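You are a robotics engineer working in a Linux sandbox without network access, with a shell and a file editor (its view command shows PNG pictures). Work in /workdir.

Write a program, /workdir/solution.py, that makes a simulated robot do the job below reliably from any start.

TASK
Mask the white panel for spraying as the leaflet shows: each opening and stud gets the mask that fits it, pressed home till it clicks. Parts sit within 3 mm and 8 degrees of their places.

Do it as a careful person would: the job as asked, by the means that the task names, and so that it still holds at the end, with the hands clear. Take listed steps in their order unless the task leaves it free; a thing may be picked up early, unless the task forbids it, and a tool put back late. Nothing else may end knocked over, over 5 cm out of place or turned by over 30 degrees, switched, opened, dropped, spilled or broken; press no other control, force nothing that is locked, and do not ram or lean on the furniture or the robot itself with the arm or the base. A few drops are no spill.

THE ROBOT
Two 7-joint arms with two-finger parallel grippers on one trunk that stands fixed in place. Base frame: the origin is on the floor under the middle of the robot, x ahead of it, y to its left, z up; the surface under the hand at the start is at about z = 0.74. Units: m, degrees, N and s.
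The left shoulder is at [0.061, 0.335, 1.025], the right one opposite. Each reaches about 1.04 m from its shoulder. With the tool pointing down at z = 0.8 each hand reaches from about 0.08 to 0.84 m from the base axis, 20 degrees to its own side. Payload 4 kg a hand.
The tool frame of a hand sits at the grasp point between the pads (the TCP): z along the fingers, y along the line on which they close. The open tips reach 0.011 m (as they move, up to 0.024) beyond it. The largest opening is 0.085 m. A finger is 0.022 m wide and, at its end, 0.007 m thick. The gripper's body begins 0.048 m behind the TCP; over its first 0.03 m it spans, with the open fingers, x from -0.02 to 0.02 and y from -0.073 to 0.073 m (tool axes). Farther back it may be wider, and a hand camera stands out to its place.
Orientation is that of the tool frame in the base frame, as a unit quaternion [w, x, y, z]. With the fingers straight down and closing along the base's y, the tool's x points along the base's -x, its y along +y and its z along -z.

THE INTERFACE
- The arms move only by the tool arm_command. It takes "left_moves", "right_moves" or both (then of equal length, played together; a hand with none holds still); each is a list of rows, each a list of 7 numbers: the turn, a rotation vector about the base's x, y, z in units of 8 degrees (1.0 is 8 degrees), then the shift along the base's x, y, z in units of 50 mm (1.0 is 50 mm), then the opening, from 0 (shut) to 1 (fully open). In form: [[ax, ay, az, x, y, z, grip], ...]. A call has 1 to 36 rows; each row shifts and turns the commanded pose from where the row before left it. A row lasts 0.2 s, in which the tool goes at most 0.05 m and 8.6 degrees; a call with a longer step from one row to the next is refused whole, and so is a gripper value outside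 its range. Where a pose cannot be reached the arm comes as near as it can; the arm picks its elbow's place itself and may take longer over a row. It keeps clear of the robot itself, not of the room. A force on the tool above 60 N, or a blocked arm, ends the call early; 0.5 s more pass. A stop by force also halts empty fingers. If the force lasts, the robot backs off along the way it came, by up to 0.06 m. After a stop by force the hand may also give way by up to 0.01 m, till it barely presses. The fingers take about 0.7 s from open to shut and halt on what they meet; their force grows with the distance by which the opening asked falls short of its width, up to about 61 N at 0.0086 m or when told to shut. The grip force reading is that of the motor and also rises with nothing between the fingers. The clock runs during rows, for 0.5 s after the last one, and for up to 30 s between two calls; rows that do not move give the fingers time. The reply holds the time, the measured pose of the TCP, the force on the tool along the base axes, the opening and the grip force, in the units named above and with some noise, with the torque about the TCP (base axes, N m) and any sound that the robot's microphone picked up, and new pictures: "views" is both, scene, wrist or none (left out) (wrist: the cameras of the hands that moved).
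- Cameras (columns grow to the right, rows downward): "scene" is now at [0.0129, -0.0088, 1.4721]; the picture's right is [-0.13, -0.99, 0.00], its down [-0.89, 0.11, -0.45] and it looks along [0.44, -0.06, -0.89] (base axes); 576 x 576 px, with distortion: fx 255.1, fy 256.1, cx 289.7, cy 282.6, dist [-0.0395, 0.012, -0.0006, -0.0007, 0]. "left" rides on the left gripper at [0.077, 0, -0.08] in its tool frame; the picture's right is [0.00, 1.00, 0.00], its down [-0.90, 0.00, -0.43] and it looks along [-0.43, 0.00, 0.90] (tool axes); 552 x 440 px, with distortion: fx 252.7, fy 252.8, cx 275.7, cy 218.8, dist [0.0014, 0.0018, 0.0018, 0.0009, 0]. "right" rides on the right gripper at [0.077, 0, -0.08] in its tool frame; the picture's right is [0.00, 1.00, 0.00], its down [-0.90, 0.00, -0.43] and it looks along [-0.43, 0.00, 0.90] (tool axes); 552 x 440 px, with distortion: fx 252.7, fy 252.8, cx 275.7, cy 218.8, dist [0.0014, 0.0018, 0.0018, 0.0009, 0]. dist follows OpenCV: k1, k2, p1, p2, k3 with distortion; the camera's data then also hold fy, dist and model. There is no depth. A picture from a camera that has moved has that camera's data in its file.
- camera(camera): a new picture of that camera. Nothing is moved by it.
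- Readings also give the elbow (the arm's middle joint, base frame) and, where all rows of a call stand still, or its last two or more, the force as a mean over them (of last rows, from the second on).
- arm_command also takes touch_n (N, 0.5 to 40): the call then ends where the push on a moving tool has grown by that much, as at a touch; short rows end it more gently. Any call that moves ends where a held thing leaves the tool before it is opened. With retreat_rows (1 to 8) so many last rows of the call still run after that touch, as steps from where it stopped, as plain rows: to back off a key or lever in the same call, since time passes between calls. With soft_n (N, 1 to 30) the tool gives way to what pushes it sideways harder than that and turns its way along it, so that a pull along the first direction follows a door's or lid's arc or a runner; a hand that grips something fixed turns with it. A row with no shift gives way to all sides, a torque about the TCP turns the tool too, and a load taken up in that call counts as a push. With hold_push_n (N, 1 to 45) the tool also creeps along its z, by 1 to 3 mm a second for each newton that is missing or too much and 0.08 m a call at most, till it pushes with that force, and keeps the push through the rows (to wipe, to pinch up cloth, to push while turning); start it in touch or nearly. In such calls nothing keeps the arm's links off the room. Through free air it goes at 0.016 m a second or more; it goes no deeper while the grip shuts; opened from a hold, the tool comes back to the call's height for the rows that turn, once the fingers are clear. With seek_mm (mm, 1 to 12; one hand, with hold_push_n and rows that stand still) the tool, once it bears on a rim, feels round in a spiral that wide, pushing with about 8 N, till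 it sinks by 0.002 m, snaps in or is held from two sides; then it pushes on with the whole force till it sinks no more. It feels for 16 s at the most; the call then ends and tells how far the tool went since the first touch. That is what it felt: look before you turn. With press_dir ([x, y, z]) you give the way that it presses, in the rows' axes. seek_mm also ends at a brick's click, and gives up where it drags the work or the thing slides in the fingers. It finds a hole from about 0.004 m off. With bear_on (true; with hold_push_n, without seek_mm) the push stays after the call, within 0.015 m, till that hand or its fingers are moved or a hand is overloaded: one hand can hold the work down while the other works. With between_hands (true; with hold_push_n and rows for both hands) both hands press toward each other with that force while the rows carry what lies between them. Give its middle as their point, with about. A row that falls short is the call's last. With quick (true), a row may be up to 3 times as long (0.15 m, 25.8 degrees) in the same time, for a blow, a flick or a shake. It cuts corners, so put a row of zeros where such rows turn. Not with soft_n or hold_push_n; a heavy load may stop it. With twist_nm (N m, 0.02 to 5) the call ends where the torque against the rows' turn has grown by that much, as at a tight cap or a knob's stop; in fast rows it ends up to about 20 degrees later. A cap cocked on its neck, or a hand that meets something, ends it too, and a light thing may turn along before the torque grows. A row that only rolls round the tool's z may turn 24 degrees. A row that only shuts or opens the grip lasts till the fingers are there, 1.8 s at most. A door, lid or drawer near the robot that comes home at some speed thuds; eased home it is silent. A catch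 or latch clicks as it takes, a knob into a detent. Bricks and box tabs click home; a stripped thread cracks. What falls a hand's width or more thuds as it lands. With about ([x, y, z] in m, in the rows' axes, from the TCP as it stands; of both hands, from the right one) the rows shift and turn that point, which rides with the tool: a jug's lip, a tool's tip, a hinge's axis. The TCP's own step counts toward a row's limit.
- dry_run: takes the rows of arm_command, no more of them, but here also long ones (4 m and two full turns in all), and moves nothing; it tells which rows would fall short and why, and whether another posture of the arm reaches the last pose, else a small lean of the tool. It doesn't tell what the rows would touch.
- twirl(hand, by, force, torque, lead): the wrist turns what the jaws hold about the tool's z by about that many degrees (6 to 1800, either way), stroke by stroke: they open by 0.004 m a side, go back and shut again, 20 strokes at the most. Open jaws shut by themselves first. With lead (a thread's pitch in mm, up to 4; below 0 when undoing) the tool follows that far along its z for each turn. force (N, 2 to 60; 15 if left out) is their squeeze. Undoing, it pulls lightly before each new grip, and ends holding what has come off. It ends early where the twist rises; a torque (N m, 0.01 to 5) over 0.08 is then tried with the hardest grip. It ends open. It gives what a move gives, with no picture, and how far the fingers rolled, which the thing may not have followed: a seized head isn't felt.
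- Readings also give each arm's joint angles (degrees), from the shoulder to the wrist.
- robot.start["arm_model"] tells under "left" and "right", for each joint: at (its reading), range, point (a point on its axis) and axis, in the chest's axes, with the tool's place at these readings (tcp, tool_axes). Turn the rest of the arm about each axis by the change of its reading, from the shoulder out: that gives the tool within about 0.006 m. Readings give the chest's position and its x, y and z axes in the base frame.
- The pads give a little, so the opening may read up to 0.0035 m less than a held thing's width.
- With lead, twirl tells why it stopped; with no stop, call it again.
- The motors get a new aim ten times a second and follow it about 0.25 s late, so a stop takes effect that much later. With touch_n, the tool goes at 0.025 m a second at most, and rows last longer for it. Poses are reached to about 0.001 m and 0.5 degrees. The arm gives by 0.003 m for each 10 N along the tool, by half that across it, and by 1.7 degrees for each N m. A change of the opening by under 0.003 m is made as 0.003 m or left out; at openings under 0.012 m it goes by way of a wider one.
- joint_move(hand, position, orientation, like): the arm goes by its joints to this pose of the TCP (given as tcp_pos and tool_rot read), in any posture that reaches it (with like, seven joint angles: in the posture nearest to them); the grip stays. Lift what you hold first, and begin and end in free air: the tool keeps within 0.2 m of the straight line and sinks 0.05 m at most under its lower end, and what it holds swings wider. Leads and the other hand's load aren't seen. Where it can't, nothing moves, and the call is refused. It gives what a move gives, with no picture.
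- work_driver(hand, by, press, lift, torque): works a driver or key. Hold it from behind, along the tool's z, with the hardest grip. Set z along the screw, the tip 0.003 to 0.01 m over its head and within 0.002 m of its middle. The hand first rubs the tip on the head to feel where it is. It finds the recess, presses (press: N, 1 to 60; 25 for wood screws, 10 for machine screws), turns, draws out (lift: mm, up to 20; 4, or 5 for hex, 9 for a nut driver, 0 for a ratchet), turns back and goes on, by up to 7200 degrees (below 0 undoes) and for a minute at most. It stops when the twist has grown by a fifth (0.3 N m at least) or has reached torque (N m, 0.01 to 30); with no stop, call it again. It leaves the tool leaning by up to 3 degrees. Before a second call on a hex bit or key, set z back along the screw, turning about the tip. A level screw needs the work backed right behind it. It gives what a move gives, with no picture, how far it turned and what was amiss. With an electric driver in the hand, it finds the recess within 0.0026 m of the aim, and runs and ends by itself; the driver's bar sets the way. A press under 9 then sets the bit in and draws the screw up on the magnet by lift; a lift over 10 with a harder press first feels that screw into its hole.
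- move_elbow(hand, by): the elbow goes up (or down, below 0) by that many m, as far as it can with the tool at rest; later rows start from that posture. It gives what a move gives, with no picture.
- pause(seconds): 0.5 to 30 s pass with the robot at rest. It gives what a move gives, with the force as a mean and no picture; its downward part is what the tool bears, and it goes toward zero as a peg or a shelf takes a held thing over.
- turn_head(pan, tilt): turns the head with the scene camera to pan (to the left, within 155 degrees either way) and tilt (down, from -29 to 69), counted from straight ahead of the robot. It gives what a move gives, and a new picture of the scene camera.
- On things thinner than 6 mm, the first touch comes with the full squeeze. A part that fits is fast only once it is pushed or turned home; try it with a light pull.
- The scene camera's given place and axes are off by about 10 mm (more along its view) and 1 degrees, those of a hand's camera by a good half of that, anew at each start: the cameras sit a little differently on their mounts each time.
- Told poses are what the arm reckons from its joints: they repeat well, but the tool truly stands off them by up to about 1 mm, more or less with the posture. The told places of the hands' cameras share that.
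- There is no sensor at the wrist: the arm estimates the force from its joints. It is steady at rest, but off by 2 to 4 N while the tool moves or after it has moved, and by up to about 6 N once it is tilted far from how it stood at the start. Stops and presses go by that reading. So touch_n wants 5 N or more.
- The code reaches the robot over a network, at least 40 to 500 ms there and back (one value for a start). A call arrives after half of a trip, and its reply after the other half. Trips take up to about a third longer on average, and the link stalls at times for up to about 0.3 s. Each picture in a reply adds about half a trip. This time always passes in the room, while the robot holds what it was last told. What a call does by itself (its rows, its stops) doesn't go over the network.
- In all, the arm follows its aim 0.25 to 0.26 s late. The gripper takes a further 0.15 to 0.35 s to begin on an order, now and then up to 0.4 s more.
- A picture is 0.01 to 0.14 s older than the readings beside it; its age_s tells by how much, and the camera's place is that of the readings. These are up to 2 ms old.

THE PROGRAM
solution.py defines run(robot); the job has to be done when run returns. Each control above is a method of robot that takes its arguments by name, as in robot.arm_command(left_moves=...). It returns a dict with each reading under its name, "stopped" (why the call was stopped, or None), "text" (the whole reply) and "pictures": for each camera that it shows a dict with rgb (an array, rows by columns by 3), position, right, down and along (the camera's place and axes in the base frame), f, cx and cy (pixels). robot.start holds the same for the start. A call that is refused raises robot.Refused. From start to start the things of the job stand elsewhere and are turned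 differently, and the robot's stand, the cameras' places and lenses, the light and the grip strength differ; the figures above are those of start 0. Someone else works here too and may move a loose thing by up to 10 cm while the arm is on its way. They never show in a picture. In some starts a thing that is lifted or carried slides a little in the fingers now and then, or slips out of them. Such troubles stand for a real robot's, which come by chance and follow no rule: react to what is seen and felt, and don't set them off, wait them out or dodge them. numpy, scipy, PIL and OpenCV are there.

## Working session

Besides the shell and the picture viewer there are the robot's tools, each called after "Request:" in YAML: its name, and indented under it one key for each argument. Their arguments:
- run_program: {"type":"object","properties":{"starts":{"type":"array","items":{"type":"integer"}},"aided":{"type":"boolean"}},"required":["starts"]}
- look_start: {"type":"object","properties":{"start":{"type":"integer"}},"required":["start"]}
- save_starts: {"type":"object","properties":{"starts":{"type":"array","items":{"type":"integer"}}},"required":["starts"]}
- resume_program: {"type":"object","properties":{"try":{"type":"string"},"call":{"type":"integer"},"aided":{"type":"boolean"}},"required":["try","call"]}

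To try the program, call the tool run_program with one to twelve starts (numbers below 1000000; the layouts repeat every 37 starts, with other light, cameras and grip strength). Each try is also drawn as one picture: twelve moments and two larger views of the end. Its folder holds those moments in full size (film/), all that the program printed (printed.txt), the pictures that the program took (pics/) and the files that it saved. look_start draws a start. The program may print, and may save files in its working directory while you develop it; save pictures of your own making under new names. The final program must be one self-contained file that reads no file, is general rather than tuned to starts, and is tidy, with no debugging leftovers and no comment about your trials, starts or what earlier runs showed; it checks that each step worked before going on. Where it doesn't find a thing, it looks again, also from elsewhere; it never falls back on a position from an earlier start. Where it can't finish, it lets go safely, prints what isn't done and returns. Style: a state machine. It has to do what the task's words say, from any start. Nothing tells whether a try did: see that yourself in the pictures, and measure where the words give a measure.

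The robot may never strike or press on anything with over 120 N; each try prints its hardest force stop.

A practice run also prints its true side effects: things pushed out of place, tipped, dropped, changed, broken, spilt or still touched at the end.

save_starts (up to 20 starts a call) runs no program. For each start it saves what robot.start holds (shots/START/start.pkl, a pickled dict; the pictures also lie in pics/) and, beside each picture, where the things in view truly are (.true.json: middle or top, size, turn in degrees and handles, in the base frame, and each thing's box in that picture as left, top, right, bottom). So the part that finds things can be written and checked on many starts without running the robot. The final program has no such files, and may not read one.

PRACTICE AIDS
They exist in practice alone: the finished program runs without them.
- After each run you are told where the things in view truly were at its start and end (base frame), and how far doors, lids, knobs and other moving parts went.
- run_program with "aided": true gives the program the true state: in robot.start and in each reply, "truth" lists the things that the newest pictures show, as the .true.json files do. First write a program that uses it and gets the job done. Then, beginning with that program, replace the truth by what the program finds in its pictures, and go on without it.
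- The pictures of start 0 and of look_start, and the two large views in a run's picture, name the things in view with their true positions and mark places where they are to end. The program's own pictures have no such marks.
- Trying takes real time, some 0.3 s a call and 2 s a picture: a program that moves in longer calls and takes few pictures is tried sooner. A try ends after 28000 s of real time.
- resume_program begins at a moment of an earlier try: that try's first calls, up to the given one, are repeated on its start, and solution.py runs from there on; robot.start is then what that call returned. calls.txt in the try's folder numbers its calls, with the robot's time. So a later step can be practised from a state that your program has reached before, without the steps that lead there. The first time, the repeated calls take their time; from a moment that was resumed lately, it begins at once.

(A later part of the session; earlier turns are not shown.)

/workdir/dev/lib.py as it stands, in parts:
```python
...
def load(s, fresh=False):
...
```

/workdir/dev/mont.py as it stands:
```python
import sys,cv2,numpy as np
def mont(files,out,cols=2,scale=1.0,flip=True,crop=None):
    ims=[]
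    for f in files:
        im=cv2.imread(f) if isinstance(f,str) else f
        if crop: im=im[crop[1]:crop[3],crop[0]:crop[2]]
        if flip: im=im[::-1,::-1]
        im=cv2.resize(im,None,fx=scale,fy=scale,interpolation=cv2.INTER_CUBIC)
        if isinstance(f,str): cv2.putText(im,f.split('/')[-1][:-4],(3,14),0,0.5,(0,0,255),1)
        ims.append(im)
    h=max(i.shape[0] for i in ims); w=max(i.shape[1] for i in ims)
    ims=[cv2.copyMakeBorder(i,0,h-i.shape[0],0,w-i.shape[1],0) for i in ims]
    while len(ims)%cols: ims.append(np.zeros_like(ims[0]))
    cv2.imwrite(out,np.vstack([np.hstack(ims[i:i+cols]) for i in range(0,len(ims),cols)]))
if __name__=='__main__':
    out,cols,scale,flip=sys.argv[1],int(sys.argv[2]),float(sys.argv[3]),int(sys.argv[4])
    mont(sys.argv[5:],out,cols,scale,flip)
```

```bash
cd /workdir && cat src/f_fit.py src/g_bench.py
```

```text
# ---------------------------------------------------------------- fitting a mask to its silhouettes

def matte(rgb, mask, coloured):
    """The share of each pixel that a mask covers, by unmixing the colours on both sides of its border."""
    def nearby(region):
        weight = region.astype(np.float32)
        total = cv2.GaussianBlur(weight, (0, 0), 1.2)[..., None]
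        return cv2.GaussianBlur(rgb * weight[..., None], (0, 0), 1.2) / (total + 1e-9), total[..., 0] > 0.01

    core, halo = grown(mask, -1), grown(mask, 2)
    (fore, has_fore), (back, has_back) = nearby(core), nearby(~halo)
    contrast = fore - back
    probe = contrast - 0.7 * coloured * contrast.mean(2, keepdims=True)
    share = ((rgb - back) * probe).sum(2) / ((contrast * probe).sum(2) + 1e-6)
    return np.where(halo & ~core & has_fore & has_back, np.clip(share, 0, 1), mask).astype(np.float32)


def crossings(share, known):
    """Where the share passes one half between known pixels, with the directions in which it falls."""
    fall = -np.stack(np.gradient(cv2.GaussianBlur(share, (0, 0), 1))[::-1], -1)
    points, normals = [np.zeros((0, 2))], [np.zeros((0, 2))]
    for dx, dy in ((1, 0), (0, 1)):
        here, there = np.s_[:share.shape[0] - dy, :share.shape[1] - dx], np.s_[dy:, dx:]
        a, b = share[here], share[there]
        rows, cols = np.nonzero(((a > 0.5) != (b > 0.5)) & known[here] & known[there])
        u = (0.5 - a[rows, cols]) / (b[rows, cols] - a[rows, cols])
        points.append(np.column_stack([cols + u * dx, rows + u * dy]))
        normals.append(fall[rows, cols] + fall[rows + dy, cols + dx])
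    normals = np.vstack(normals)
    return np.vstack(points), normals / (np.linalg.norm(normals, axis=1, keepdims=True) + 1e-9)


class Sighting:
    """What one view shows of a kind's colour around a place: its region, its contour, and what is hidden."""

    def __init__(self, view, kind, place, radius, bench, others=()):
        self.view, self.kind, self.ground = view, kind, bench.ground
        ball = view.project(place + radius * np.vstack([view.camera[:3, :2].T, -view.camera[:3, :2].T]))
        self.corner = np.clip(ball.min(0) - 3, 0, view.size).astype(int)
        x1, y1 = np.clip(ball.max(0) + 4, 0, view.size).astype(int)
        window = np.s_[self.corner[1]:y1, self.corner[0]:x1]
        colour = view.shows(kind.colour)[window]
        self.distance = norm(place - view.eye)
        self.scale = view.focal[0] / max((place - view.eye) @ view.camera[:3, 2], 0.02)
        self.usable = min(colour.shape) > 8 and angle(place - view.eye, view.camera[:3, 2]) < 60
        if not self.usable:
            return
        pixels = np.indices(colour.shape)[::-1].reshape(2, -1).T + self.corner
        rays = view.rays(pixels)
        fixed = view.to_solids(rays, bench.fixtures, place, radius)
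        ground = min(self.ground.at(place), place[2])
        hidden = (fixed < self.distance + 3 * MM) & (view.eye[2] + fixed * rays[:, 2] > ground + 3 * MM)
        hidden |= view.to_solids(rays, view.grippers, place, radius) < self.distance + (1 if kind is WINDOW else 0.012)
        hidden = (hidden | ~view.inside(pixels, 1)).reshape(colour.shape)
        for other in KINDS[1:]:
            if other is not kind:
                hidden |= grown(grown(view.shows(other.colour)[window], -1), 1)
        for mask in others:
            hidden |= self.render(mask.pose, mask.kind, colour.shape) > 0.5
        self.known = ~grown(hidden, 1)
        colour = binary_fill_holes(grown(grown(colour, -1), 2) & colour)
        self.share = matte((view.rgb[window] / view.hand.white).astype(np.float32), colour, kind is not WINDOW)
        points, self.normals = crossings(self.share, grown(self.known, -1))
        self.contour = view.flatten(points + self.corner) if len(points) else points

    def above_ground(self, T, piece):
        """A piece's corners, with those that are sunk in a hole brought up to its rim."""
        points = carry(T, piece)
        points[:, 2] = np.maximum(points[:, 2], self.ground.at(points, -3))
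        return points

    def render(self, T, kind, shape, slip=0):
        image = np.zeros(np.multiply(shape, 3), np.uint8)
        for piece in kind.pieces:
            uv = (self.view.project(self.above_ground(T, piece)) + slip - self.corner) * 3 + 1
            cv2.fillConvexPoly(image, cv2.convexHull(np.round(uv * 4).astype(np.int32)), 255, shift=2)
        return cv2.resize(image, shape[::-1], interpolation=cv2.INTER_AREA) / 255

    def compare(self, T, slip):
        """Areas (m²) of the silhouette at T: in sight, lacking the colour, and with the colour just outside it."""
        model = self.render(T, self.kind, self.share.shape, slip)
        band = grown(model > 0.5, max(2, int(round(3 * MM * self.scale)))) & self.known
        miss = (model - self.share)[band]
        return np.array([model[band].sum(), miss[miss > 0].sum(), -miss[miss < 0].sum()]) / self.scale ** 2

    def equations(self, T, slip):
        """The contour's distances (pixels) from the silhouette, and their slopes by shift, turn and slip."""
        camera, q = self.view.camera, self.contour - slip / self.view.focal
        best, i = np.full(len(q), np.inf), np.arange(len(q))
        normals, touch = np.zeros((len(q), 2)), np.zeros((len(q), 3))
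        for piece in self.kind.pieces:
            points = carry(inverse(camera), self.above_ground(T, piece))
            flat = points[:, :2] / points[:, 2:]
            a = cv2.convexHull(flat.astype(np.float32), returnPoints=False)[:, 0]
            b = np.roll(a, -1)
            edge = flat[b] - flat[a]
            length = np.hypot(*edge.T) + 1e-12
            n = edge[:, ::-1] * (1, -1) / length[:, None]
            outside = q @ n.T - (flat[a] * n).sum(1)
            k = outside.argmax(1)
            nearer = outside[i, k] < best
            u = np.clip(((q - flat[a[k]]) * edge[k]).sum(1) / length[k] ** 2, 0, 1)[:, None]
            best[nearer], normals[nearer] = outside[i, k][nearer], n[k][nearer]
            touch[nearer] = ((1 - u) * points[a[k]] + u * points[b[k]])[nearer]
        focal = self.view.focal[0]
        pull = np.column_stack([normals, -(normals * q).sum(1)]) * focal / touch[:, 2:] @ camera[:3, :3].T
        lever = carry(camera, touch) - carry(T, self.kind.middle)
        agree = (normals * self.normals).sum(1) > 0.2
        return best[agree] * focal, np.hstack([pull, np.cross(lever, pull), normals])[agree]


def spread(frame, shifts, degrees):
    """The weights of a guess that is good to so many m along, and degrees about, the axes of a frame."""
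    weights = np.zeros((6, 6))
    weights[:3, :3] = frame @ np.diag(np.broadcast_to(shifts, 3) ** -2.0) @ frame.T
    weights[3:, 3:] = frame @ np.diag(np.radians(np.broadcast_to(degrees, 3)) ** -2.0) @ frame.T
    return weights


LOOSE = spread(np.eye(3), 15 * MM, 40)
LYING_FLAT = spread(np.eye(3), 15 * MM, (0.1, 0.1, 40))


def resting(kind, T, floor):
    """How far the mask floats over the floor, and how that changes by shift and turn."""
    points = carry(T, kind.outline)
    gaps = points[:, 2] - floor(points)
    share = np.exp((gaps.min() - gaps) / (0.4 * MM))
    lever = share @ points / share.sum() - carry(T, kind.middle)
    return gaps.min(), np.concatenate([Z, np.cross(lever, Z)])


def align(kind, T, sightings, floor=None, weights=LOOSE, reaches=(4, 4, 3, 2, 1.5, 1, 0.7, 0.5, 0.5)):
    """Moves a guessed pose until the silhouettes lie on the contours; points beyond reach (mm) count little.

    Each picture may slip as far as its camera's place is in doubt. The score is 1 for an exact match.
    """
    guess, slips = Mask(kind, T), np.zeros((len(sightings), 2))
    for reach in reaches:
        middle = carry(T, kind.middle)
        H, g = np.zeros((6 + slips.size,) * 2), np.zeros(6 + slips.size)
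        H[:6, :6] = weights
        g[:6] = -weights @ np.concatenate([middle - guess.middle, rotvec(T[:3, :3] @ guess.pose[:3, :3].T)])
        if floor:
            height, slope = resting(kind, T, floor)
            w = 1 / ((0.2 * MM) ** 2 + (0.1 * height) ** 2)
            H[:6, :6] += w * np.outer(slope, slope)
            g[:6] -= w * height * slope
        for i, sighting in enumerate(sightings):
            r, J = sighting.equations(T, slips[i])
            w = 0.3 / (1 + (r / max(0.7, reach * MM * sighting.scale)) ** 2) ** 2
            own, firmness = [6 + 2 * i, 7 + 2 * i], (sighting.view.doubt * sighting.scale) ** -2
            unknowns = list(range(6)) + own
            H[np.ix_(unknowns, unknowns)] += J.T @ (J * w[:, None])
            g[unknowns] += J.T @ (w * r)
            H[own, own] += firmness
            g[own] -= firmness * slips[i]
        step = np.linalg.solve(H, g)
        R = spin(step[3:6]) @ T[:3, :3]
        T, slips = pose(R, middle + step[:3] - R @ kind.middle), slips + step[6:].reshape(-1, 2)
    seen, lacking, beside = sum((s.compare(T, slip) for s, slip in zip(sightings, slips)), np.zeros(3))
    strain = sum((norm(slip) / s.scale / (s.view.doubt + MM)) ** 2 for s, slip in zip(sightings, slips))
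    if seen < 40 * MM ** 2:
        return Mask(kind, T, 0)
    afloat = min(0.1, abs(resting(kind, T, floor)[0]) / 0.05) if floor else 0
    return Mask(kind, T, 1 - (lacking + beside) / seen - 0.02 * strain / len(sightings) - afloat)


def attitudes(kind):
    """Orientations from which any of the mask's can be reached by aligning, each with a bonus if it is a usual one."""
    rolls, yaws = ((0,), (0,)) if kind.round else ((90, 0), range(0, 180, 20))
    upright = [(0.1 * (tilt == 0), turn(Z, yaw) @ turn(Y, tilt)) for tilt in (0, 180) for yaw in yaws]
    return upright + [(0.1 * (tilt == 95 and roll == rolls[0]), turn(Z, yaw) @ turn(Y, tilt) @ turn(Z, roll))
                      for tilt in (45, 95, 135) for roll in rolls for yaw in range(0, 360, 20)]


def search(kind, place, floor, sightings):
    """The best fitting mask near a place, in whatever attitude."""
    cell, half, ground = 2 * MM, 2 * kind.radius, place[2] - 7 * MM
    ticks, corner = np.arange(0, 2 * half, cell), np.array([place[0] - half, place[1] - half, ground - half / 2])
    voxels = corner + np.stack(np.meshgrid(ticks, ticks, ticks, indexing='ij'), -1)
    votes = np.zeros(voxels.shape[:3] + (2,))
    for sighting in sightings:
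        uv = (sighting.view.project(voxels) - sighting.corner).astype(np.float32).reshape(len(ticks), -1, 2)
        layers = np.dstack([sighting.share * sighting.known, sighting.known]).astype(np.float32)
        votes += cv2.remap(layers, uv, None, cv2.INTER_LINEAR).reshape(votes.shape)
    height = voxels[..., 2] - ground
    hull = ((votes[..., 0] + 0.25) / (votes[..., 1] + 0.5)) ** 2 * (height > -11 * MM)
    near = np.linalg.norm(voxels[..., :2] - place[:2], axis=-1) < 0.8 * kind.radius
    near &= (np.indices(hull.shape).sum(0) % 2 == 0) & (height > 3 * MM) & (height < 25 * MM)
    middles = voxels[near][np.argsort(-hull[near])[:300]]
    body = 0.9 * (kind.outline[::(len(kind.outline) // 50) | 1] - kind.middle)
    seeds = []
    for bonus, R in attitudes(kind):
        index = np.round((middles[:, None] + body @ R.T - corner) / cell).astype(int).clip(0, len(ticks) - 1)
        filled = hull[index[..., 0], index[..., 1], index[..., 2]].mean(1)
        seeds.append((filled.max() + bonus, R, middles[filled.argmax()]))
    seeds.sort(key=lambda seed: -seed[0])

    def tried(R, middle, flat, **options):
        R = kind.laid_flat(R) if flat else R
        T = pose(R, middle - R @ kind.middle)
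        T = shifted(T, -Z * np.clip(resting(kind, T, floor)[0], -8 * MM, 8 * MM))
        mask = align(kind, T, sightings, floor, LYING_FLAT if flat else LOOSE, **options)
        mask.flat = flat
        return mask

    def best_of(masks):
        return max(masks, key=lambda mask: mask.score + 0.02 * mask.flat)

    fits = []
    for _, R, middle in seeds[:30]:
        fits.append(tried(R, middle, False, reaches=(4, 4, 3, 2, 1.5)))
        if len(fits) >= 6 and not 0.55 < best_of(fits).score < 0.86:
            break
    best = best_of(fits)
    twists = [np.eye(3), turn(X, 180)] + ([] if kind.round else [turn(X, 90), turn(Y, 90), turn(X, -90), turn(Y, -90), turn(Z, 90)])
    return best_of([tried(best.pose[:3, :3] @ twist, best.middle, flat) for twist in twists for flat in (False, True)])


# ---------------------------------------------------------------- the bench and what lies on it

# In mm from the middle of the panel's foot: plate, panel, clamps, racks, rack pegs, the neighbour's nozzle stand.
FIXTURES = np.array([(-75, -130, 0, 75, 130, 12), (-65, -110, 12, 65, 110, 42),
                     (-14, 111, 12, 14, 128, 30), (-14, -128, 12, 14, -111, 30),
                     (-125, 170, 0, 75, 280, 14), (-125, -280, 0, 75, -170, 14),
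                     (-62, -227, 14, -58, -223, 24), (-97, -191, 14, -93, -187, 24),
                     (-97, -263, 14, -93, -259, 24), (5, -510, 0, 45, -412, 40)]).reshape(-1, 2, 3) * MM
POCKETS = ((45, 225, 15, 29), (-5, 197, 6, 13), (-5, 253, 6, 13), (45, -225, 12, 12), (-5, -199, 7, 7),
           (-5, -251, 7, 7), (-52, 199, 4, 4), (-52, 251, 4, 4), (-97, 199, 4, 4), (-97, 251, 4, 4))
LEAFLET_HALF, LEAFLET_DEPTH, LEAFLET_HEIGHT, LEAFLET_SLOPE = 0.21, 0.195, 0.265, 1.75
NEIGHBOURS_LEAFLETS = ((0.11, -0.62), (0.11, 0.76))
TABLE_FRONT, WALL = -0.21, 0.31
MAP_CORNER, MAP_SHAPE = np.array([0.1, -0.9]), (1100, 1800)
LEAST_SCORE = 0.68


class Relief:
    """A map of heights with cells of 1 mm, and its versions with the obstacles widened."""

    def __init__(self, heights=None):
        self.heights = np.full(MAP_SHAPE, TABLE_Z, np.float32) if heights is None else heights.copy()
        self.widened = {}

    def add(self, points, cut=False):
        """Raises the map (or cuts it down) to the points' greatest height, all over their convex footprint."""
        cells = (points[:, :2] - MAP_CORNER) / MM
        low = np.clip(cells.min(0).astype(int), 0, MAP_SHAPE)
        patch = self.heights[low[0]:max(0, int(cells[:, 0].max()) + 2), low[1]:max(0, int(cells[:, 1].max()) + 2)]
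        if patch.size:
            hull = cv2.convexHull(np.round(cells - low)[:, ::-1].astype(np.int32))
            drawn = cv2.fillConvexPoly(patch.copy(), hull, float(points[:, 2].max()))
            patch[:] = drawn if cut else np.maximum(patch, drawn)

    def add_box(self, frame, box, cut=False):
        self.add(carry(frame, list(itertools.product(*np.transpose(box)))), cut)

    def add_leaflet(self, frame):
        for x in np.arange(0, LEAFLET_DEPTH, 2 * MM):
            top = min(LEAFLET_HEIGHT, LEAFLET_SLOPE * (x + 2 * MM))
            self.add_box(frame, [(x, -LEAFLET_HALF, 0), (x + 2 * MM, LEAFLET_HALF, top)])

    def at(self, points, widen=0):
        """The greatest height within so many mm of each point; the least, if they are negative."""
        if widen not in self.widened:
            shape = cv2.MORPH_ELLIPSE if widen < 6 else cv2.MORPH_RECT
            disc = cv2.getStructuringElement(shape, (2 * abs(widen) + 1,) * 2)
            self.widened[widen] = (cv2.dilate if widen > 0 else cv2.erode)(self.heights, disc)
        cells = np.round((np.asarray(points)[..., :2] - MAP_CORNER) / MM).astype(int)
        return self.widened[widen][cells[..., 0].clip(0, MAP_SHAPE[0] - 1), cells[..., 1].clip(0, MAP_SHAPE[1] - 1)]

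    def room(self, points, widen):
        """How far the lowest of the points stays above the map."""
        return float((points[..., 2] - self.at(points, widen)).min())


class Bench:
    """The work place as far as it is known: the panel, its surroundings, and the masks."""

    def __init__(self, panel):
        self.loose, self.seated, self.clutter = [], {}, []
        self.relief_key = self.last_relief = None
        self.set_up(panel)

    def set_up(self, panel, leaflet=None):
        """Draws the fixed things; while the leaflet's place is unknown, it may be anywhere behind the panel."""
        self.panel, self.foot = panel, shifted(panel, Z * (TABLE_Z - PANEL_TOP))
        self.fixtures = [(self.foot, FIXTURES)]
        self.studs = [Mask(STUD, panel @ place) for place in STUD.places]
        self.ground = Relief()
        for box in FIXTURES[[0, 1, 4, 5]]:
            self.ground.add_box(self.foot, box)
        self.support = Relief(self.ground.heights)
        for x, y, hx, hy in POCKETS:
            self.support.add_box(self.foot, np.array([(x - hx, y - hy, 3), (x + hx, y + hy, 3)]) * MM, cut=True)
        self.fixed = Relief()
        for box in list(FIXTURES) + [[(WALL, -1.5, 0), (1, 1.5, 0.6)]]:
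            self.fixed.add_box(self.foot, box)
        guesses = [(0.085, -0.09), (0.085, 0.09)] if leaflet is None else []
        self.leaflets = [self.foot @ flat_pose(x, y, 0, 0) for x, y in list(NEIGHBOURS_LEAFLETS) + guesses]
        self.leaflets += [] if leaflet is None else [leaflet]
        for frame in self.leaflets:
            self.fixed.add_leaflet(frame)
        if leaflet is not None:
            sheet = np.array([[(0, -LEAFLET_HALF, -3 * MM), (0.306, LEAFLET_HALF, 0)]])
            self.fixtures.append((leaflet @ pose(spin(-Y * np.arctan(LEAFLET_SLOPE))), sheet))
        self.relief_key = None

    def point(self, x, y, z=0):
        return carry(self.foot, (x, y, z))

    def place(self, kind, index):
        return self.panel @ kind.places[index]

    def floor(self, points):
        """What each point may rest on; one that seems to lie deep in a wall is taken to be beside it."""
        near = self.support.at(points, -2)
        return np.where(points[:, 2] > near - 3 * MM, near, self.support.at(points, -6))

    def things(self):
        return self.studs + list(self.seated.values()) + self.loose

    def relief(self, without=()):
        masks = [mask for mask in self.things() if mask not in without]
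        key = [mask.pose.tobytes() for mask in masks] + [len(self.clutter)]
        if key != self.relief_key:
            self.relief_key, self.last_relief = key, Relief(self.fixed.heights)
            for mask in masks:
                for piece in mask.kind.pieces:
                    self.last_relief.add(carry(mask.pose, piece))
            for points in self.clutter:
                self.last_relief.add(points)
        return self.last_relief

    def headroom(self, points):
        """The room that a moving hand has beyond its safety margin."""
        return self.relief().room(points, 15) - 15 * MM

    def votes(self, views, colour, points):
        """For each point, how many views show the colour there and how many have it in sight."""
        hits, sights = np.zeros((2, len(points)))
        for view in views:
            pixels, lines = view.project(points), points - view.eye
            distances = np.linalg.norm(lines, axis=1)
            open_to_view = view.inside(pixels, 1) & (lines @ view.camera[:3, 2] > 0.5 * distances)
            cover = view.to_solids(lines / distances[:, None], self.fixtures + view.grippers, points[0], 2)
            open_to_view &= cover > distances
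            sights += open_to_view
            hits += open_to_view & (map_coordinates(view.shows(colour), pixels.T[::-1], order=0) > 0)
        return hits, sights

    def find_leaflet(self, views):
        """The leaflet's front edge: behind it no view shows the bare table."""
        xs, ys = np.arange(0.04, 0.26, 2 * MM), np.arange(-0.38, 0.35, 2 * MM)
        grid = carry(self.foot, level_grid(xs, ys, 0))
        free = np.max([view.sample(view.shows('table').astype(np.float32), grid) for view in views], axis=0)
        best = (-np.inf, None)
        for yaw in np.radians(np.arange(-10, 10.1, 0.5)):
            local = level_grid(np.arange(-0.036, 0.11, 2 * MM), np.arange(-0.24, 0.241, 2 * MM), 0) @ spin(Z * yaw)
            beyond = np.maximum(-local[..., 0], abs(local[..., 1]) - LEAFLET_HALF)
            template = np.clip(beyond / MM, -1, 1) * (abs(beyond) < 12 * MM) * (local[..., 0] < 0.08)
            scores = cv2.matchTemplate(2 * free - 1, template.astype(np.float32), cv2.TM_CCORR)
            _, score, _, (col, row) = cv2.minMaxLoc(scores)
            if score / abs(template).sum() > best[0]:
                best = (score / abs(template).sum(), self.foot @ flat_pose(xs[row] + 0.036, ys[col] + 0.24, 0, yaw))
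        return best[1] if best[0] > 0.4 else None

    def sightings(self, views, kind, place, radius, mask=None):
        """The best sightings of a place, with all known masks but this one left out of them."""
        others = [other for other in self.things() if other is not mask and other.kind.colour == kind.colour
                  and norm(other.middle - place) < 0.15]
        found = []
        for view in sorted(views, key=lambda view: norm(view.eye - place)):
            if len(found) < 5 and view.inside(view.project(place), 3):
                sighting = Sighting(view, kind, place, radius, self, others)
                found += [sighting] if sighting.usable and len(sighting.contour) >= 15 else []
        return found

    def patches(self, views, kind, region):
        """Groups of points, just above the ground, where most views that see them show the kind's colour."""
        cell = 2 * MM
        grid = carry(self.foot, level_grid(np.arange(TABLE_FRONT, WALL - 0.02, cell), np.arange(-0.56, 0.53, cell), 0))
        grid[..., 2] = self.ground.at(grid) + 7 * MM
        maybe = np.max([view.sample(view.shows(kind.colour).astype(np.uint8), grid) for view in views], axis=0) > 0
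        maybe &= region(grid) & (self.fixed.at(grid) < grid[..., 2] + 6 * MM)
        if maybe.any():
            hits, sights = self.votes(views, kind.colour, grid[maybe])
            maybe[maybe] = (hits >= 0.6 * sights) & (hits >= 2)
        count, labels = cv2.connectedComponents(grown(grown(maybe, -1), 1).astype(np.uint8))
        return [grid[labels == label] for label in range(1, count)]

    def find_masks(self, views, region, kinds=KINDS):
        """Replaces what is known of the loose masks in a region by what these views show."""
        self.loose = [mask for mask in self.loose if mask.kind not in kinds or not region(mask.middle)]
        for kind in kinds:
            least = (700 if kind is WINDOW else 60) / 4
            for points in self.patches(views, kind, region):
                for _ in range(4):
                    points = self.unexplained(points, kind)
                    if len(points) < least:
                        break
                    middle = points[np.linalg.norm(points - points.mean(0), axis=1).argmin()]
                    if len(points) > 250 * (kind.radius / 0.018) ** 2:
                        break
                    sightings = self.sightings(views, kind, middle, 2 * kind.radius)
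                    mask = search(kind, middle, self.floor, sightings) if len(sightings) > 1 else None
                    if mask is None or mask.score < LEAST_SCORE:
                        print('rejected', kind.name, (carry(inverse(self.foot), middle) / MM).round(), len(points), mask and round(mask.score, 2))
                        break
                    mask.n = len(points)
                    self.loose.append(mask)

    def unexplained(self, points, kind):
        for mask in self.things():
            if mask.kind.colour == kind.colour and len(points):
                outline = carry(mask.pose, mask.kind.outline)[:, :2] / MM
                hull = cv2.convexHull(outline.astype(np.float32))
                points = points[[cv2.pointPolygonTest(hull, (x, y), True) < -3 for x, y in points[:, :2] / MM]]
        return points
```

```bash
cd /workdir && cat src/h_rig.py dev/tmp_survey.py dev/lib.py dev/g1.py dev/c1.py; ls runs shots; ls runs/* | head -60
```

```text
# ---------------------------------------------------------------- commanding the arms

class Setback(Exception):
    """A step didn't work; the job goes on by recovering from it."""


class Rig:
    """Both arms behind the robot's interface: plays tracks of poses and finds safe routes."""

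    def __init__(self, robot, bench):
        self.robot, self.bench = robot, bench
        self.hands = (Hand('left', robot.start), Hand('right', robot.start))
        self.heard, self.stopped = '', None

    def other(self, hand):
        return self.hands[hand is self.hands[0]]

    def absorb(self, reply):
        for hand in self.hands:
            hand.read(reply)
        self.heard += ' '.join(text for text in reply['text'].splitlines() if text.startswith('heard'))
        self.stopped = reply['stopped'] or ('out of reach' if 'out of reach' in reply['text'] else None)

    def play(self, tracks, rest=0, look=False, **options):
        """Moves hands along their tracks, rests for some rows, and returns their views if asked."""
        tracks = {hand: self.in_rows(hand.aim, track) for hand, track in tracks.items()}
        length = max(1, max(map(len, tracks.values())) + rest)
        self.heard = ''
        for first in range(0, length, 36):
            last = min(first + 36, length)
            moves = {}
            for hand, track in tracks.items():
                moves[hand.name + '_moves'] = [self.row(hand, track[i] if i < len(track) else hand.aim)
                                               for i in range(first, last)]
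            if look and last == length:
                options['views'] = 'wrist'
            reply = self.robot.arm_command(**moves, **options)
            self.absorb(reply)
            if self.stopped:
                for hand in tracks:
                    hand.aim = hand.pose
                return []
        return [View(reply['pictures'].get(hand.name) or self.picture(hand), hand, self.hands) for hand in tracks if look]

    def picture(self, hand):
        return self.robot.camera(camera=hand.name)['pictures'][hand.name]

    @staticmethod
    def in_rows(start, track):
        steps = []
        for T in track:
            steps += line(steps[-1] if steps else start, T, 0.049) if gap(steps[-1] if steps else start, T)[1] > 8.5 \
                or gap(steps[-1] if steps else start, T)[0] > 0.049 else [T]
        return steps

    @staticmethod
    def row(hand, T):
        turned = np.degrees(rotvec(T[:3, :3] @ hand.aim[:3, :3].T)) / 8
        shift = (T[:3, 3] - hand.aim[:3, 3]) / 0.05
        hand.aim = T
        return [*map(float, turned), *map(float, shift), float(np.clip(hand.grip / FULL_OPENING, 0, 1))]

    def set_grip(self, hand, opening):
        hand.grip = opening
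        self.play({hand: []}, rest=2)

    @staticmethod
    def apart(hand, A, other, B):
        """The room between two hands with their tools at A and B."""
        points = carry(inverse(B) @ A, hand.skin())
        return box_distance(points, hand_boxes(max(other.grip, other.opening)))

    def route(self, hand, goal):
        """A track to the goal that stays within the joints' ranges and clear of the bench."""
        start, skin = hand.aim, hand.skin()
        height = max(start[2, 3], goal[2, 3])
        detours = [[]]
        for lift in (0, 0.04, 0.09, 0.15, 0.22):
            detours.append([shifted(T, Z * (height + lift - T[2, 3])) for T in (start, goal)])
        detours += [[a, shifted(a, -0.12 * X), shifted(b, -0.12 * X), b] for a, b in detours[2:]]
        least = min(0, self.bench.headroom(carry(start, skin)), self.bench.headroom(carry(goal, skin))) - MM
        for detour in detours:
            stops = [start] + detour + [goal]
            middle = len(detour) // 2
            for winding in (0, 1, -1):
                track = []
                for i, (A, B) in enumerate(zip(stops, stops[1:])):
                    if gap(A, B) > (1e-5, 0) or i == middle:
                        track += [hand.pulled_in(T) for T in blend(A, B, winding if i == middle else 0)]
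                if self.winds_well(hand, track):
                    halves = [(A + B) / 2 for A, B in zip([start] + track, track)]
                    if all(self.bench.headroom(carry(T, skin)) >= least for T in track + halves):
                        return track
                    break
        return None

    @staticmethod
    def winds_well(hand, track):
        """Whether the wrist's rolls add up along the track to those of its last pose."""
        rolls = np.array([hand.joints] + [hand.posture(T) for T in track])[:, [4, 6]].sum(1)
        steps = (np.diff(rolls) + 180) % 360 - 180
        return abs(rolls[0] + steps.sum() - rolls[-1]) < 90

    def clear_together(self, tracks):
        """Whether the hands keep apart when these tracks are played at once."""
        a, b = self.hands
        tracks = [[hand.aim] + tracks.get(hand, []) for hand in self.hands]
        ends = [self.apart(a, tracks[0][i], b, tracks[1][i]) for i in (0, -1)]
        for i in range(max(map(len, tracks))):
            A, B = (track[min(i, len(track) - 1)] for track in tracks)
            if self.apart(a, A, b, B) < min(0.03, 0.8 * min(ends)):
                return False
        return True

    def travel(self, goals, look=False):
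        """Takes hands to their goals, at once or one after the other; returns their views if asked."""
        tracks = {hand: self.route(hand, goal) for hand, goal in goals.items()}
        if any(track is None for track in tracks.values()):
            raise Setback('no clear way for the arm')
        timings = [tracks]
        if len(tracks) == 2:
            for share, (first, second) in itertools.product((0.5, 1), itertools.permutations(tracks)):
                wait = [second.aim] * int(share * len(tracks[first]))
                timings.append({**tracks, second: wait + tracks[second]})
        tracks = next(filter(self.clear_together, timings), None)
        if tracks is None:
            raise Setback("the hands are in each other's way")
        views = self.play(tracks, rest=2, look=look)
        if self.stopped:
            raise Setback(self.stopped)
        return views

import pickle, time
class Bench0:
    def __init__(self): self.x = 0.66
    def headroom(self, P):
        h = np.maximum(TABLE_Z + 0.07, np.minimum(1.02, TABLE_Z + 1.5 * (P[:, 0] - self.x + 0.02)))
        return float((P[:, 2] - h).min())

def sighting(target, direction, distance, side, aim=0.1):
    look = -unit(direction)
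    R = axes(look, np.asarray(side, float)) @ turn(Y, np.degrees(np.arctan(aim)))
    return pose(R, target + distance * unit(direction) - R @ CAMERA_SEAT)

def nearest_sighting(rig, hand, target, eye, yaw):
    best = (np.inf, None)
    back = unit((hand.shoulder - target) * (1, 1, 0))
    for pull, dyaw, aim in itertools.product((0, 0.04, 0.08, 0.12, 0.17, 0.23), (0, 15, -15, 30, -30), (0.1, 0.3, -0.1)):
        d = eye + pull * back - target
        T = sighting(target, d, norm(eye - target), turn(Z, (yaw + dyaw) * hand.side) @ -X, aim)
        cost = hand.strain(T) + pull / 0.05 + abs(dyaw) / 30 + abs(aim - 0.1) * 3
        if cost < best[0] and rig.bench.headroom(carry(T, hand.skin())) > 0: best = (cost, T)
    return best[1]

def run(robot):
    t0 = time.time()
    rig = Rig(robot, Bench0()); L, R = rig.hands
    truths = [robot.start.get('truth')]
    ab = rig.absorb
    def absorb(reply):
        truths.append(reply.get('truth')); ab(reply)
    rig.absorb = absorb
    views = rig.travel({h: sighting(np.array([0.6, 0.17 * h.side, TABLE_Z]), [-0.42, 0, 1], 0.42, turn(Z, 5 * h.side) @ -X) for h in rig.hands}, look=True)
    score, panel = max((spot_panel(v) for v in views), key=lambda s: s[0])
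    rig.bench.x = panel[0, 3] + 0.1
    def at(x, y, z): return carry(panel, [x, y, z])
    for tx, ty, ex, ey, ez, yaw in ((-0.1, 0.17, -0.14, 0.2, 0.27, 10), (0.14, 0.27, 0.0, 0.27, 0.32, 20), (0.02, 0.18, 0.03, 0.28, 0.27, 90), (-0.04, 0.15, 0.03, 0.2, 0.27, 160)):
        goals = {h: nearest_sighting(rig, h, at(tx, ty * h.side, -0.042), at(ex, ey * h.side, ez), yaw) for h in rig.hands}
        views += rig.travel(goals, look=True)
    for h in rig.hands:
        o = rig.other(h)
        goals = {h: nearest_sighting(rig, h, at(0, 0, 0), at(-0.07, 0.04 * h.side, 0.17), 45), o: pose(turn(Z, 60 * o.side) @ FINGERS_DOWN, [0.42, 0.33 * o.side, 1.0])}
        views += rig.travel(goals, look=True)[:1]
    t0 = time.time()
    panel, used = calibrate(views, panel, rig.hands)
    print(len(used), panel[:3, 3], 'cal', time.time() - t0)
    pickle.dump(dict(views=[dict(rgb=v.rgb, told=v.told, focal=v.focal, centre=v.centre, dist=v.dist, tool=v.tool, opening=v.opening, hand=v.hand.name) for v in views], truth=truths), open('survey.pkl', 'wb'))
"""offline helpers: executes the src files into this namespace and loads surveys"""
import sys, os, pickle, glob, time, json
sys.path.insert(0, '/workdir/dev')
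for f in sorted(glob.glob('/workdir/src/*.py')):
    exec(compile(open(f).read(), f, 'exec'))
from mont import mont
np.set_printoptions(precision=4, suppress=True, linewidth=170)
START = pickle.load(open('/workdir/shots/0/start.pkl', 'rb'))
def mkview(d, hand):
    T = d['told']
    v = View(dict(rgb=d['rgb'], right=T[:3, 0], down=T[:3, 1], along=T[:3, 2], position=T[:3, 3], f=d['focal'][0], fy=d['focal'][1], cx=d['centre'][0], cy=d['centre'][1], dist=d['dist']), hand, [])
    v.tool = d['tool']; v.grippers = d.get('grippers') or [(d['tool'], hand_boxes(d['opening']))]
    return v
SURV = {int(p.split('start')[1].split('/')[0]): p for p in sorted(glob.glob('/workdir/runs/00[89]_start*/survey.pkl'))}
def load(s, fresh=False):
    d = pickle.load(open(SURV[s], 'rb'))
    hands = {n: Hand(n, START) for n in ('left', 'right')}
    views = [mkview(v, hands[v['hand']]) for v in d['views']]
    c = f'/tmp/cal{s}.pkl'
    for i in range(0, 10): views[i].grippers = views[i].grippers[:1] + views[i ^ 1].grippers[:1]
    if os.path.exists(c) and not fresh:
        panel, hands['left'].mount_error, hands['right'].mount_error = pickle.load(open(c, 'rb'))
    else:
        score, panel = max((spot_panel(v) for v in views[:2]), key=lambda s: s[0])
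        panel, used = calibrate(views, panel, list(hands.values()))
        pickle.dump((panel, hands['left'].mount_error, hands['right'].mount_error), open(c, 'wb'))
    for i in range(0, 10): views[i].grippers = views[i].grippers[:1] + views[i ^ 1].grippers[:1]
    balance([v for i, v in enumerate(views) if i not in (4, 5, 6, 7)], panel)
    src = d['truth'] or [json.load(open(f)) for f in glob.glob(f'/workdir/shots/{s}/pics/*.true.json')]
    for v in views:
        register(v, panel, BENCH_MARKS, 2 * ARM_SLACK, (3, 1.5)); v.doubt = 0.8 * MM
    return views, panel, hands, src
def things(src):
    out = []
    for t in src:
        if t is None: continue
        for o in (t['things'] if isinstance(t, dict) else t):
            if 'centre' in o and not any(q['name'] == o['name'] and norm(np.subtract(q['centre'], o['centre'])) < 0.004 for q in out): out.append(o)
    return out
def load_log(path):
    hands = {n: Hand(n, START) for n in ('left', 'right')}
    views = []
    for t, r in pickle.load(open(path, 'rb')):
        for h, p in r['pictures'].items():
            if h == 'scene': continue
            if h + '_tcp_pos' in r: hands[h].read(r)
            views.append(View(p, hands[h], hands.values())); views[-1].tag = t
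    return views, hands
def load4():
    views, hands = load_log('/workdir/runs/004_start2/log.pkl'); x = np.load('/workdir/dev/x4.npy')
    hands['right'].mount_error, hands['left'].mount_error = nudge(x[:6]), nudge(x[6:12])
    balance(views[:24], flat_pose(*x[12:16]))
    return views, flat_pose(*x[12:16]), hands
def wire(im, v, T, box, s=1, col=(0, 0, 255), off=(0, 0)):
    c = np.array(list(itertools.product(*np.array(box).reshape(2, 3).T)))
    for i in range(8):
        for j in range(i):
            if bin(i ^ j).count('1') == 1:
                P = carry(T, np.linspace(c[i], c[j], 8))
                if ((P - v.eye) @ v.camera[:3, 2]).min() < 0.02: continue
                uv = (v.project(P) - off + 0.5) * s - 0.5
                cv2.polylines(im, [np.round(uv * 8).astype(np.int32)], False, col, 1, cv2.LINE_AA, 3)
def zoom(v, centre, half, s):
    u = np.round(v.project(centre) - half).astype(int)
    im = cv2.warpAffine(v.rgb[..., ::-1].copy(), np.array([[s, 0, (0.5 - u[0]) * s - 0.5], [0, s, (0.5 - u[1]) * s - 0.5]], float), (int(2 * half * s),) * 2, flags=cv2.INTER_CUBIC)
    return im, u

def overlay(m, S, size=280, pad=0.006):
    ims = []
    for s in S:
        half = max(8, int(s.scale * (m.kind.radius + pad))); z = size / half / 2
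        im, u = zoom(s.view, m.middle, half, z)
        for p in m.kind.pieces:
            uv = (s.view.project(carry(m.pose, p)) - u + 0.5) * z - 0.5
            cv2.polylines(im, [cv2.convexHull(np.round(uv * 8).astype(np.int32))], True, (255, 255, 255), 1, cv2.LINE_AA, 3)
        pts, _ = crossings(s.share, grown(s.known, -1))
        for q in ((pts + s.corner - u + 0.5) * z - 0.5): cv2.circle(im, tuple(np.round(q).astype(int)), 1, (255, 255, 0), -1)
        for q in ((np.argwhere(~s.known)[:, ::-1] + s.corner - u + 0.5) * z - 0.5)[::2]: cv2.circle(im, tuple(np.round(q).astype(int)), 0, (0, 0, 255), -1)
        ims.append(im)
    return ims
import sys; sys.path.insert(0,'dev')
from lib import *
NAME={'window mask':0,'slot mask':1,'large masking plug':2,'medium masking plug':3,'masking cap':4,'small masking plug':5}
for s in (list(map(int,sys.argv[1:])) or SURV):
    views,panel,h,t=load(s); th=things(t)
    t0=time.time(); b=Bench(panel); lf=b.find_leaflet(views); b.set_up(panel,lf)
    o=[o for o in th if o['name']=='leaflet']
    le=(carry(lf,(0.0965,0,0))-o[0]['centre'])[:2]/MM if o else None
    print('== start',s,'leaflet err',le if le is None else le.round(1), o and round(np.degrees(rotvec(lf[:3,:3])[2])-90-o[0]['yaw'],1))
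    b.find_masks(views,lambda p: p[...,0]>0)
    left=list(b.loose); row=[]
    for o in th:
        if o['name'] not in NAME: continue
        k=KINDS[NAME[o['name']]]; ms=[m for m in left if m.kind is k and norm(m.middle-o['centre'])<0.01]
        if not ms: print('MISSED',o['name'],(carry(inverse(b.foot),o['centre'])/MM).round(),o['tilt']); continue
        m=ms[0]; left.remove(m); e=(m.middle-o['centre'])/MM; dt=angle(m.axis,Z)-o['tilt']
        row.append('%s:%.2f/%.0f,%.0f,%.0f/%.0f'%(k.colour[:3],m.score,*e,dt))
    print(' '.join(row),'t %.1f'%(time.time()-t0))
    for m in left: print('EXTRA',m.kind.name,(carry(inverse(b.foot),m.middle)/MM).round(),round(m.score,2),m.n)
import sys; sys.path.insert(0,'dev')
from lib import *
rows=[]
for s in SURV:
    views,panel,h,t=load(s); b=Bench(panel); b.set_up(panel,b.find_leaflet(views)); b.find_masks(views,lambda p: carry(inverse(panel),p)[...,1]>-0.42,[CAP])
    for m in b.loose:
        tiles=[]
        for z,sg in ((CAP.foot,-1),(CAP.top,1)):
            c=carry(m.pose,Z*z)
            vs=sorted([v for v in views if b.sightings([v],CAP,m.middle,2*CAP.radius,m)],key=lambda v:-unit(v.eye-c)@m.axis*sg/norm(v.eye-c))[:2]
            for v in vs:
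                f=align(CAP,m.pose,b.sightings([v],CAP,m.middle,2*CAP.radius,m),None,spread(np.eye(3),0.01,0.1))
                R=axes(sg*m.axis,Z+0.01*X); g=carry(pose(R,carry(f.pose,Z*z)),level_grid(np.arange(8,-8,-.25)*MM,np.arange(8,-8,-.25)*MM,0))
                im=v.sample(v.rgb,g)[...,::-1].copy(); cv2.putText(im,'%d'%angle(v.eye-c,sg*m.axis),(0,10),0,0.35,(0,0,255)); tiles.append(im)
        rows.append(np.hstack(tiles+[np.zeros((64,14,3),np.uint8)]))
mont(rows,'/tmp/m.png',5,1.2,flip=False)
runs:
002_start1
003_start2
004_start2
005_start2
006_start2
007_start2
008_start0
008_start4
009_start1
009_start10
009_start14
009_start15
009_start16
009_start2
009_start3
009_start5
009_start6
009_start8

shots:
0
1
10
11
12
13
14
15
16
17
18
19
2
3
4
5
6
7
8
9
runs/002_start1:
pics

runs/003_start2:
calls.txt
film
film.png
log.pkl
pics
printed.txt
solution.py

runs/004_start2:
calls.txt
film
film.png
log.pkl
pics
printed.txt
solution.py

runs/005_start2:
calls.txt
film
film.png
pics
printed.txt
solution.py

runs/006_start2:
calls.txt
film
film.png
log.pkl
pics
printed.txt
solution.py

runs/007_start2:
calls.txt
film
film.png
log.pkl
pics
printed.txt
solution.py

runs/008_start0:
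calls.txt
film
film.png
pics
printed.txt
solution.py
survey.pkl

runs/008_start4:
calls.txt
film
film.png
```

```bash
cd /workdir && ls runs/007_start2/pics | head -50; cat runs/007_start2/calls.txt | tail -40; tail -30 runs/007_start2/printed.txt; cat shots/2/pics/*scene*.true.json | python3 -c "
import json,sys
d=json.load(sys.stdin)
for o in (d['things'] if isinstance(d,dict) else d): print(o)
" | cut -c1-260 | head -40
```

```text
061_right.json
061_right.png
065_right.json
065_right.png
067_right.json
067_right.png
070_right.json
070_right.png
072_right.json
072_right.png
077_right.json
077_right.png
078_left.json
078_left.png
108_right.json
108_right.png
109_left.json
109_left.png
113_right.json
113_right.png
114_left.json
114_left.png
55 68.9 s camera
56 70.7 s arm_command
57 70.8 s camera
58 74.3 s arm_command
59 74.5 s camera
60 76.2 s arm_command
61 78.1 s arm_command
62 79.4 s arm_command
63 79.5 s camera
64 79.8 s camera
65 81.1 s arm_command
66 82.3 s arm_command
67 83.6 s arm_command
68 84.8 s arm_command
69 86.1 s arm_command
70 87.3 s arm_command
71 88.6 s arm_command
72 89.8 s arm_command
73 91.2 s arm_command
74 92.5 s arm_command
75 93.8 s arm_command
76 95.0 s arm_command
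77 96.3 s arm_command
78 97.5 s arm_command
79 98.8 s arm_command
80 100.0 s arm_command
81 101.3 s arm_command
82 102.5 s arm_command
83 103.8 s arm_command
84 105.1 s arm_command
85 106.3 s arm_command
86 107.6 s arm_command
87 108.8 s arm_command
88 110.1 s arm_command
89 110.2 s camera
90 110.5 s camera
91 112.8 s arm_command
92 114.3 s arm_command
93 114.5 s camera
94 114.7 s camera
cm left [ 19.  51. -32.  75.  28.  62. 125.] [21.2, 51.1, -28.5, 74.4, 25.2, 60.5, 127.2] err [0.8 0.1 0.9] 0.28 dt 1.3 None
[ 0.52655891 -0.00598213  0.782     ] ([0.528, -0.006, 0.802], 2, -87.0, [0.785, 0.819])
0 [0.527, -0.0059, 0.8288] [1.7, 1.4, -0.5] 0.012 None []
1 [0.5272, -0.0059, 0.8278] [1.1, 1.3, -0.3] 0.012 None []
2 [0.5268, -0.006, 0.8269] [1.3, 0.8, -0.6] 0.012 None []
3 [0.5271, -0.0059, 0.8257] [1.4, 1.5, 0.1] 0.012 None []
4 [0.5268, -0.0059, 0.8247] [2.0, 1.0, -0.1] 0.012 None []
5 [0.5269, -0.006, 0.8238] [1.5, 0.1, -0.3] 0.0124 None []
6 [0.5269, -0.006, 0.8226] [2.0, -0.4, -0.3] 0.0124 None []
7 [0.5271, -0.0059, 0.8218] [1.4, -0.1, -0.7] 0.0124 None []
8 [0.5269, -0.0059, 0.8208] [0.4, 0.3, -0.7] 0.0124 None []
9 [0.5268, -0.0058, 0.8197] [-0.3, 0.3, -0.1] 0.0124 None []
10 [0.5271, -0.0059, 0.8189] [-0.3, 0.5, -0.5] 0.0124 None []
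11 [0.5271, -0.006, 0.8188] [-0.3, 0.4, 1.3] 0.0124 None []
12 [0.5272, -0.0061, 0.8187] [-0.6, 0.7, 3.2] 0.0124 None []
13 [0.5273, -0.0063, 0.8186] [-1.0, 1.2, 4.8] 0.0124 None []
14 [0.5273, -0.0064, 0.8186] [-1.9, 1.8, 6.6] 0.0124 None []
15 [0.5273, -0.0064, 0.8185] [-2.3, 2.2, 8.2] 0.0124 None []
16 [0.5267, -0.006, 0.8176] [-3.6, 2.9, 8.9] 0.0124 None ['heard: snap']
17 [0.5267, -0.006, 0.8176] [-2.8, 2.5, 9.9] 0.0124 None []
18 [0.5267, -0.006, 0.8176] [-3.2, 2.9, 11.6] 0.0124 None []
19 [0.5267, -0.006, 0.8176] [-3.5, 3.4, 13.1] 0.0124 None []
20 [0.5267, -0.006, 0.8176] [-4.0, 3.6, 14.8] 0.0124 None []
21 [0.5266, -0.006, 0.8176] [-4.6, 4.1, 16.3] 0.0124 None []
22 [0.5266, -0.006, 0.8176] [-4.9, 4.6, 18.1] 0.0124 None []
23 [0.5266, -0.006, 0.8176] [-5.6, 4.9, 19.7] 0.0124 None []
[ 0.52655891 -0.00598213  0.782     ] ([0.527, -0.006, 0.79], 1, -87.0, [0.773, 0.806])
hold left [0.5265, -0.006, 0.8175] [0.002, 0.003, 1.0, -0.001] F [0.0, 0.4, -1.0] open 0.026 0.0 t 112.8 None []
cm left [ 19.  47. -33.  72.  26.  68. 127.] [20.7, 48.6, -30.0, 71.6, 24.0, 66.0, 128.4] err [  0.5  -0.3 -11.6] 0.43 dt 1.5 None
[ 0.52655891 -0.00598213  0.782     ] ([0.527, -0.006, 0.79], 0, -86.0, [0.773, 0.806])
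{'name': 'window mask', 'centre': [0.397, 0.103, 0.755], 'size': [0.063, 0.035, 0.03], 'yaw': 58.0, 'tilt': 0, 'foot_top_z': [0.74, 0.77], 'box': [223, 330, 249, 351]}
{'name': 'slot mask', 'centre': [0.611, 0.196, 0.748], 'size': [0.031, 0.016, 0.03], 'yaw': 74.0, 'tilt': 96, 'foot_top_z': [0.738, 0.757], 'box': [201, 277, 212, 286]}
{'name': 'slot mask', 'centre': [0.743, 0.172, 0.748], 'size': [0.031, 0.016, 0.03], 'yaw': -60.0, 'tilt': 96, 'foot_top_z': [0.738, 0.757], 'box': [211, 246, 221, 255]}
{'name': 'large masking plug', 'centre': [0.419, -0.273, 0.757], 'size': [0.031, 0.031, 0.033], 'yaw': -31.0, 'tilt': 0, 'foot_top_z': [0.74, 0.773], 'box': [363, 312, 374, 324]}
{'name': 'medium masking plug', 'centre': [0.479, -0.07, 0.749], 'size': [0.021, 0.021, 0.033], 'yaw': 41.0, 'tilt': 101, 'foot_top_z': [0.736, 0.763], 'box': [290, 304, 301, 312]}
{'name': 'medium masking plug', 'centre': [0.404, -0.36, 0.749], 'size': [0.021, 0.021, 0.033], 'yaw': -127.0, 'tilt': 101, 'foot_top_z': [0.735, 0.764], 'box': [394, 317, 406, 325]}
{'name': 'masking cap', 'centre': [0.423, -0.112, 0.746], 'size': [0.013, 0.013, 0.024], 'yaw': -151.0, 'tilt': 90, 'foot_top_z': [0.74, 0.753], 'box': [308, 320, 316, 329]}
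{'name': 'masking cap', 'centre': [0.629, -0.392, 0.746], 'size': [0.013, 0.013, 0.024], 'yaw': -93.0, 'tilt': 90, 'foot_top_z': [0.737, 0.755], 'box': [384, 257, 389, 265]}
{'name': 'masking cap', 'centre': [0.562, -0.285, 0.76], 'size': [0.013, 0.013, 0.024], 'yaw': -21.0, 'tilt': 90, 'foot_top_z': [0.754, 0.767], 'box': [358, 273, 363, 282]}
{'name': 'small masking plug', 'centre': [0.684, 0.214, 0.747], 'size': [0.014, 0.014, 0.033], 'yaw': 6.0, 'tilt': 92, 'foot_top_z': [0.739, 0.755], 'box': [200, 260, 205, 268]}
{'name': 'small masking plug', 'centre': [0.45, -0.157, 0.747], 'size': [0.014, 0.014, 0.033], 'yaw': -63.0, 'tilt': 92, 'foot_top_z': [0.739, 0.755], 'box': [322, 310, 332, 318]}
{'name': 'small masking plug', 'centre': [0.503, 0.197, 0.747], 'size': [0.014, 0.014, 0.033], 'yaw': -42.0, 'tilt': 92, 'foot_top_z': [0.739, 0.755], 'box': [200, 306, 209, 315]}
{'name': 'small masking plug', 'centre': [0.483, 0.025, 0.747], 'size': [0.014, 0.014, 0.033], 'yaw': 126.0, 'tilt': 93, 'foot_top_z': [0.737, 0.757], 'box': [260, 306, 268, 317]}
{'name': 'sample cover', 'centre': [0.485, 0.36, 0.755], 'size': [0.072, 0.025, 0.031], 'yaw': 0.0, 'tilt': 0, 'foot_top_z': [0.74, 0.771], 'box': [138, 307, 154, 333]}
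{'name': 'leaflet', 'centre': [0.789, -0.145, 0.873], 'size': [0.42, 0.193, 0.265], 'yaw': -90.0, 'tilt': 0, 'foot_top_z': [0.74, 1.005], 'box': [235, 154, 371, 259]}
```

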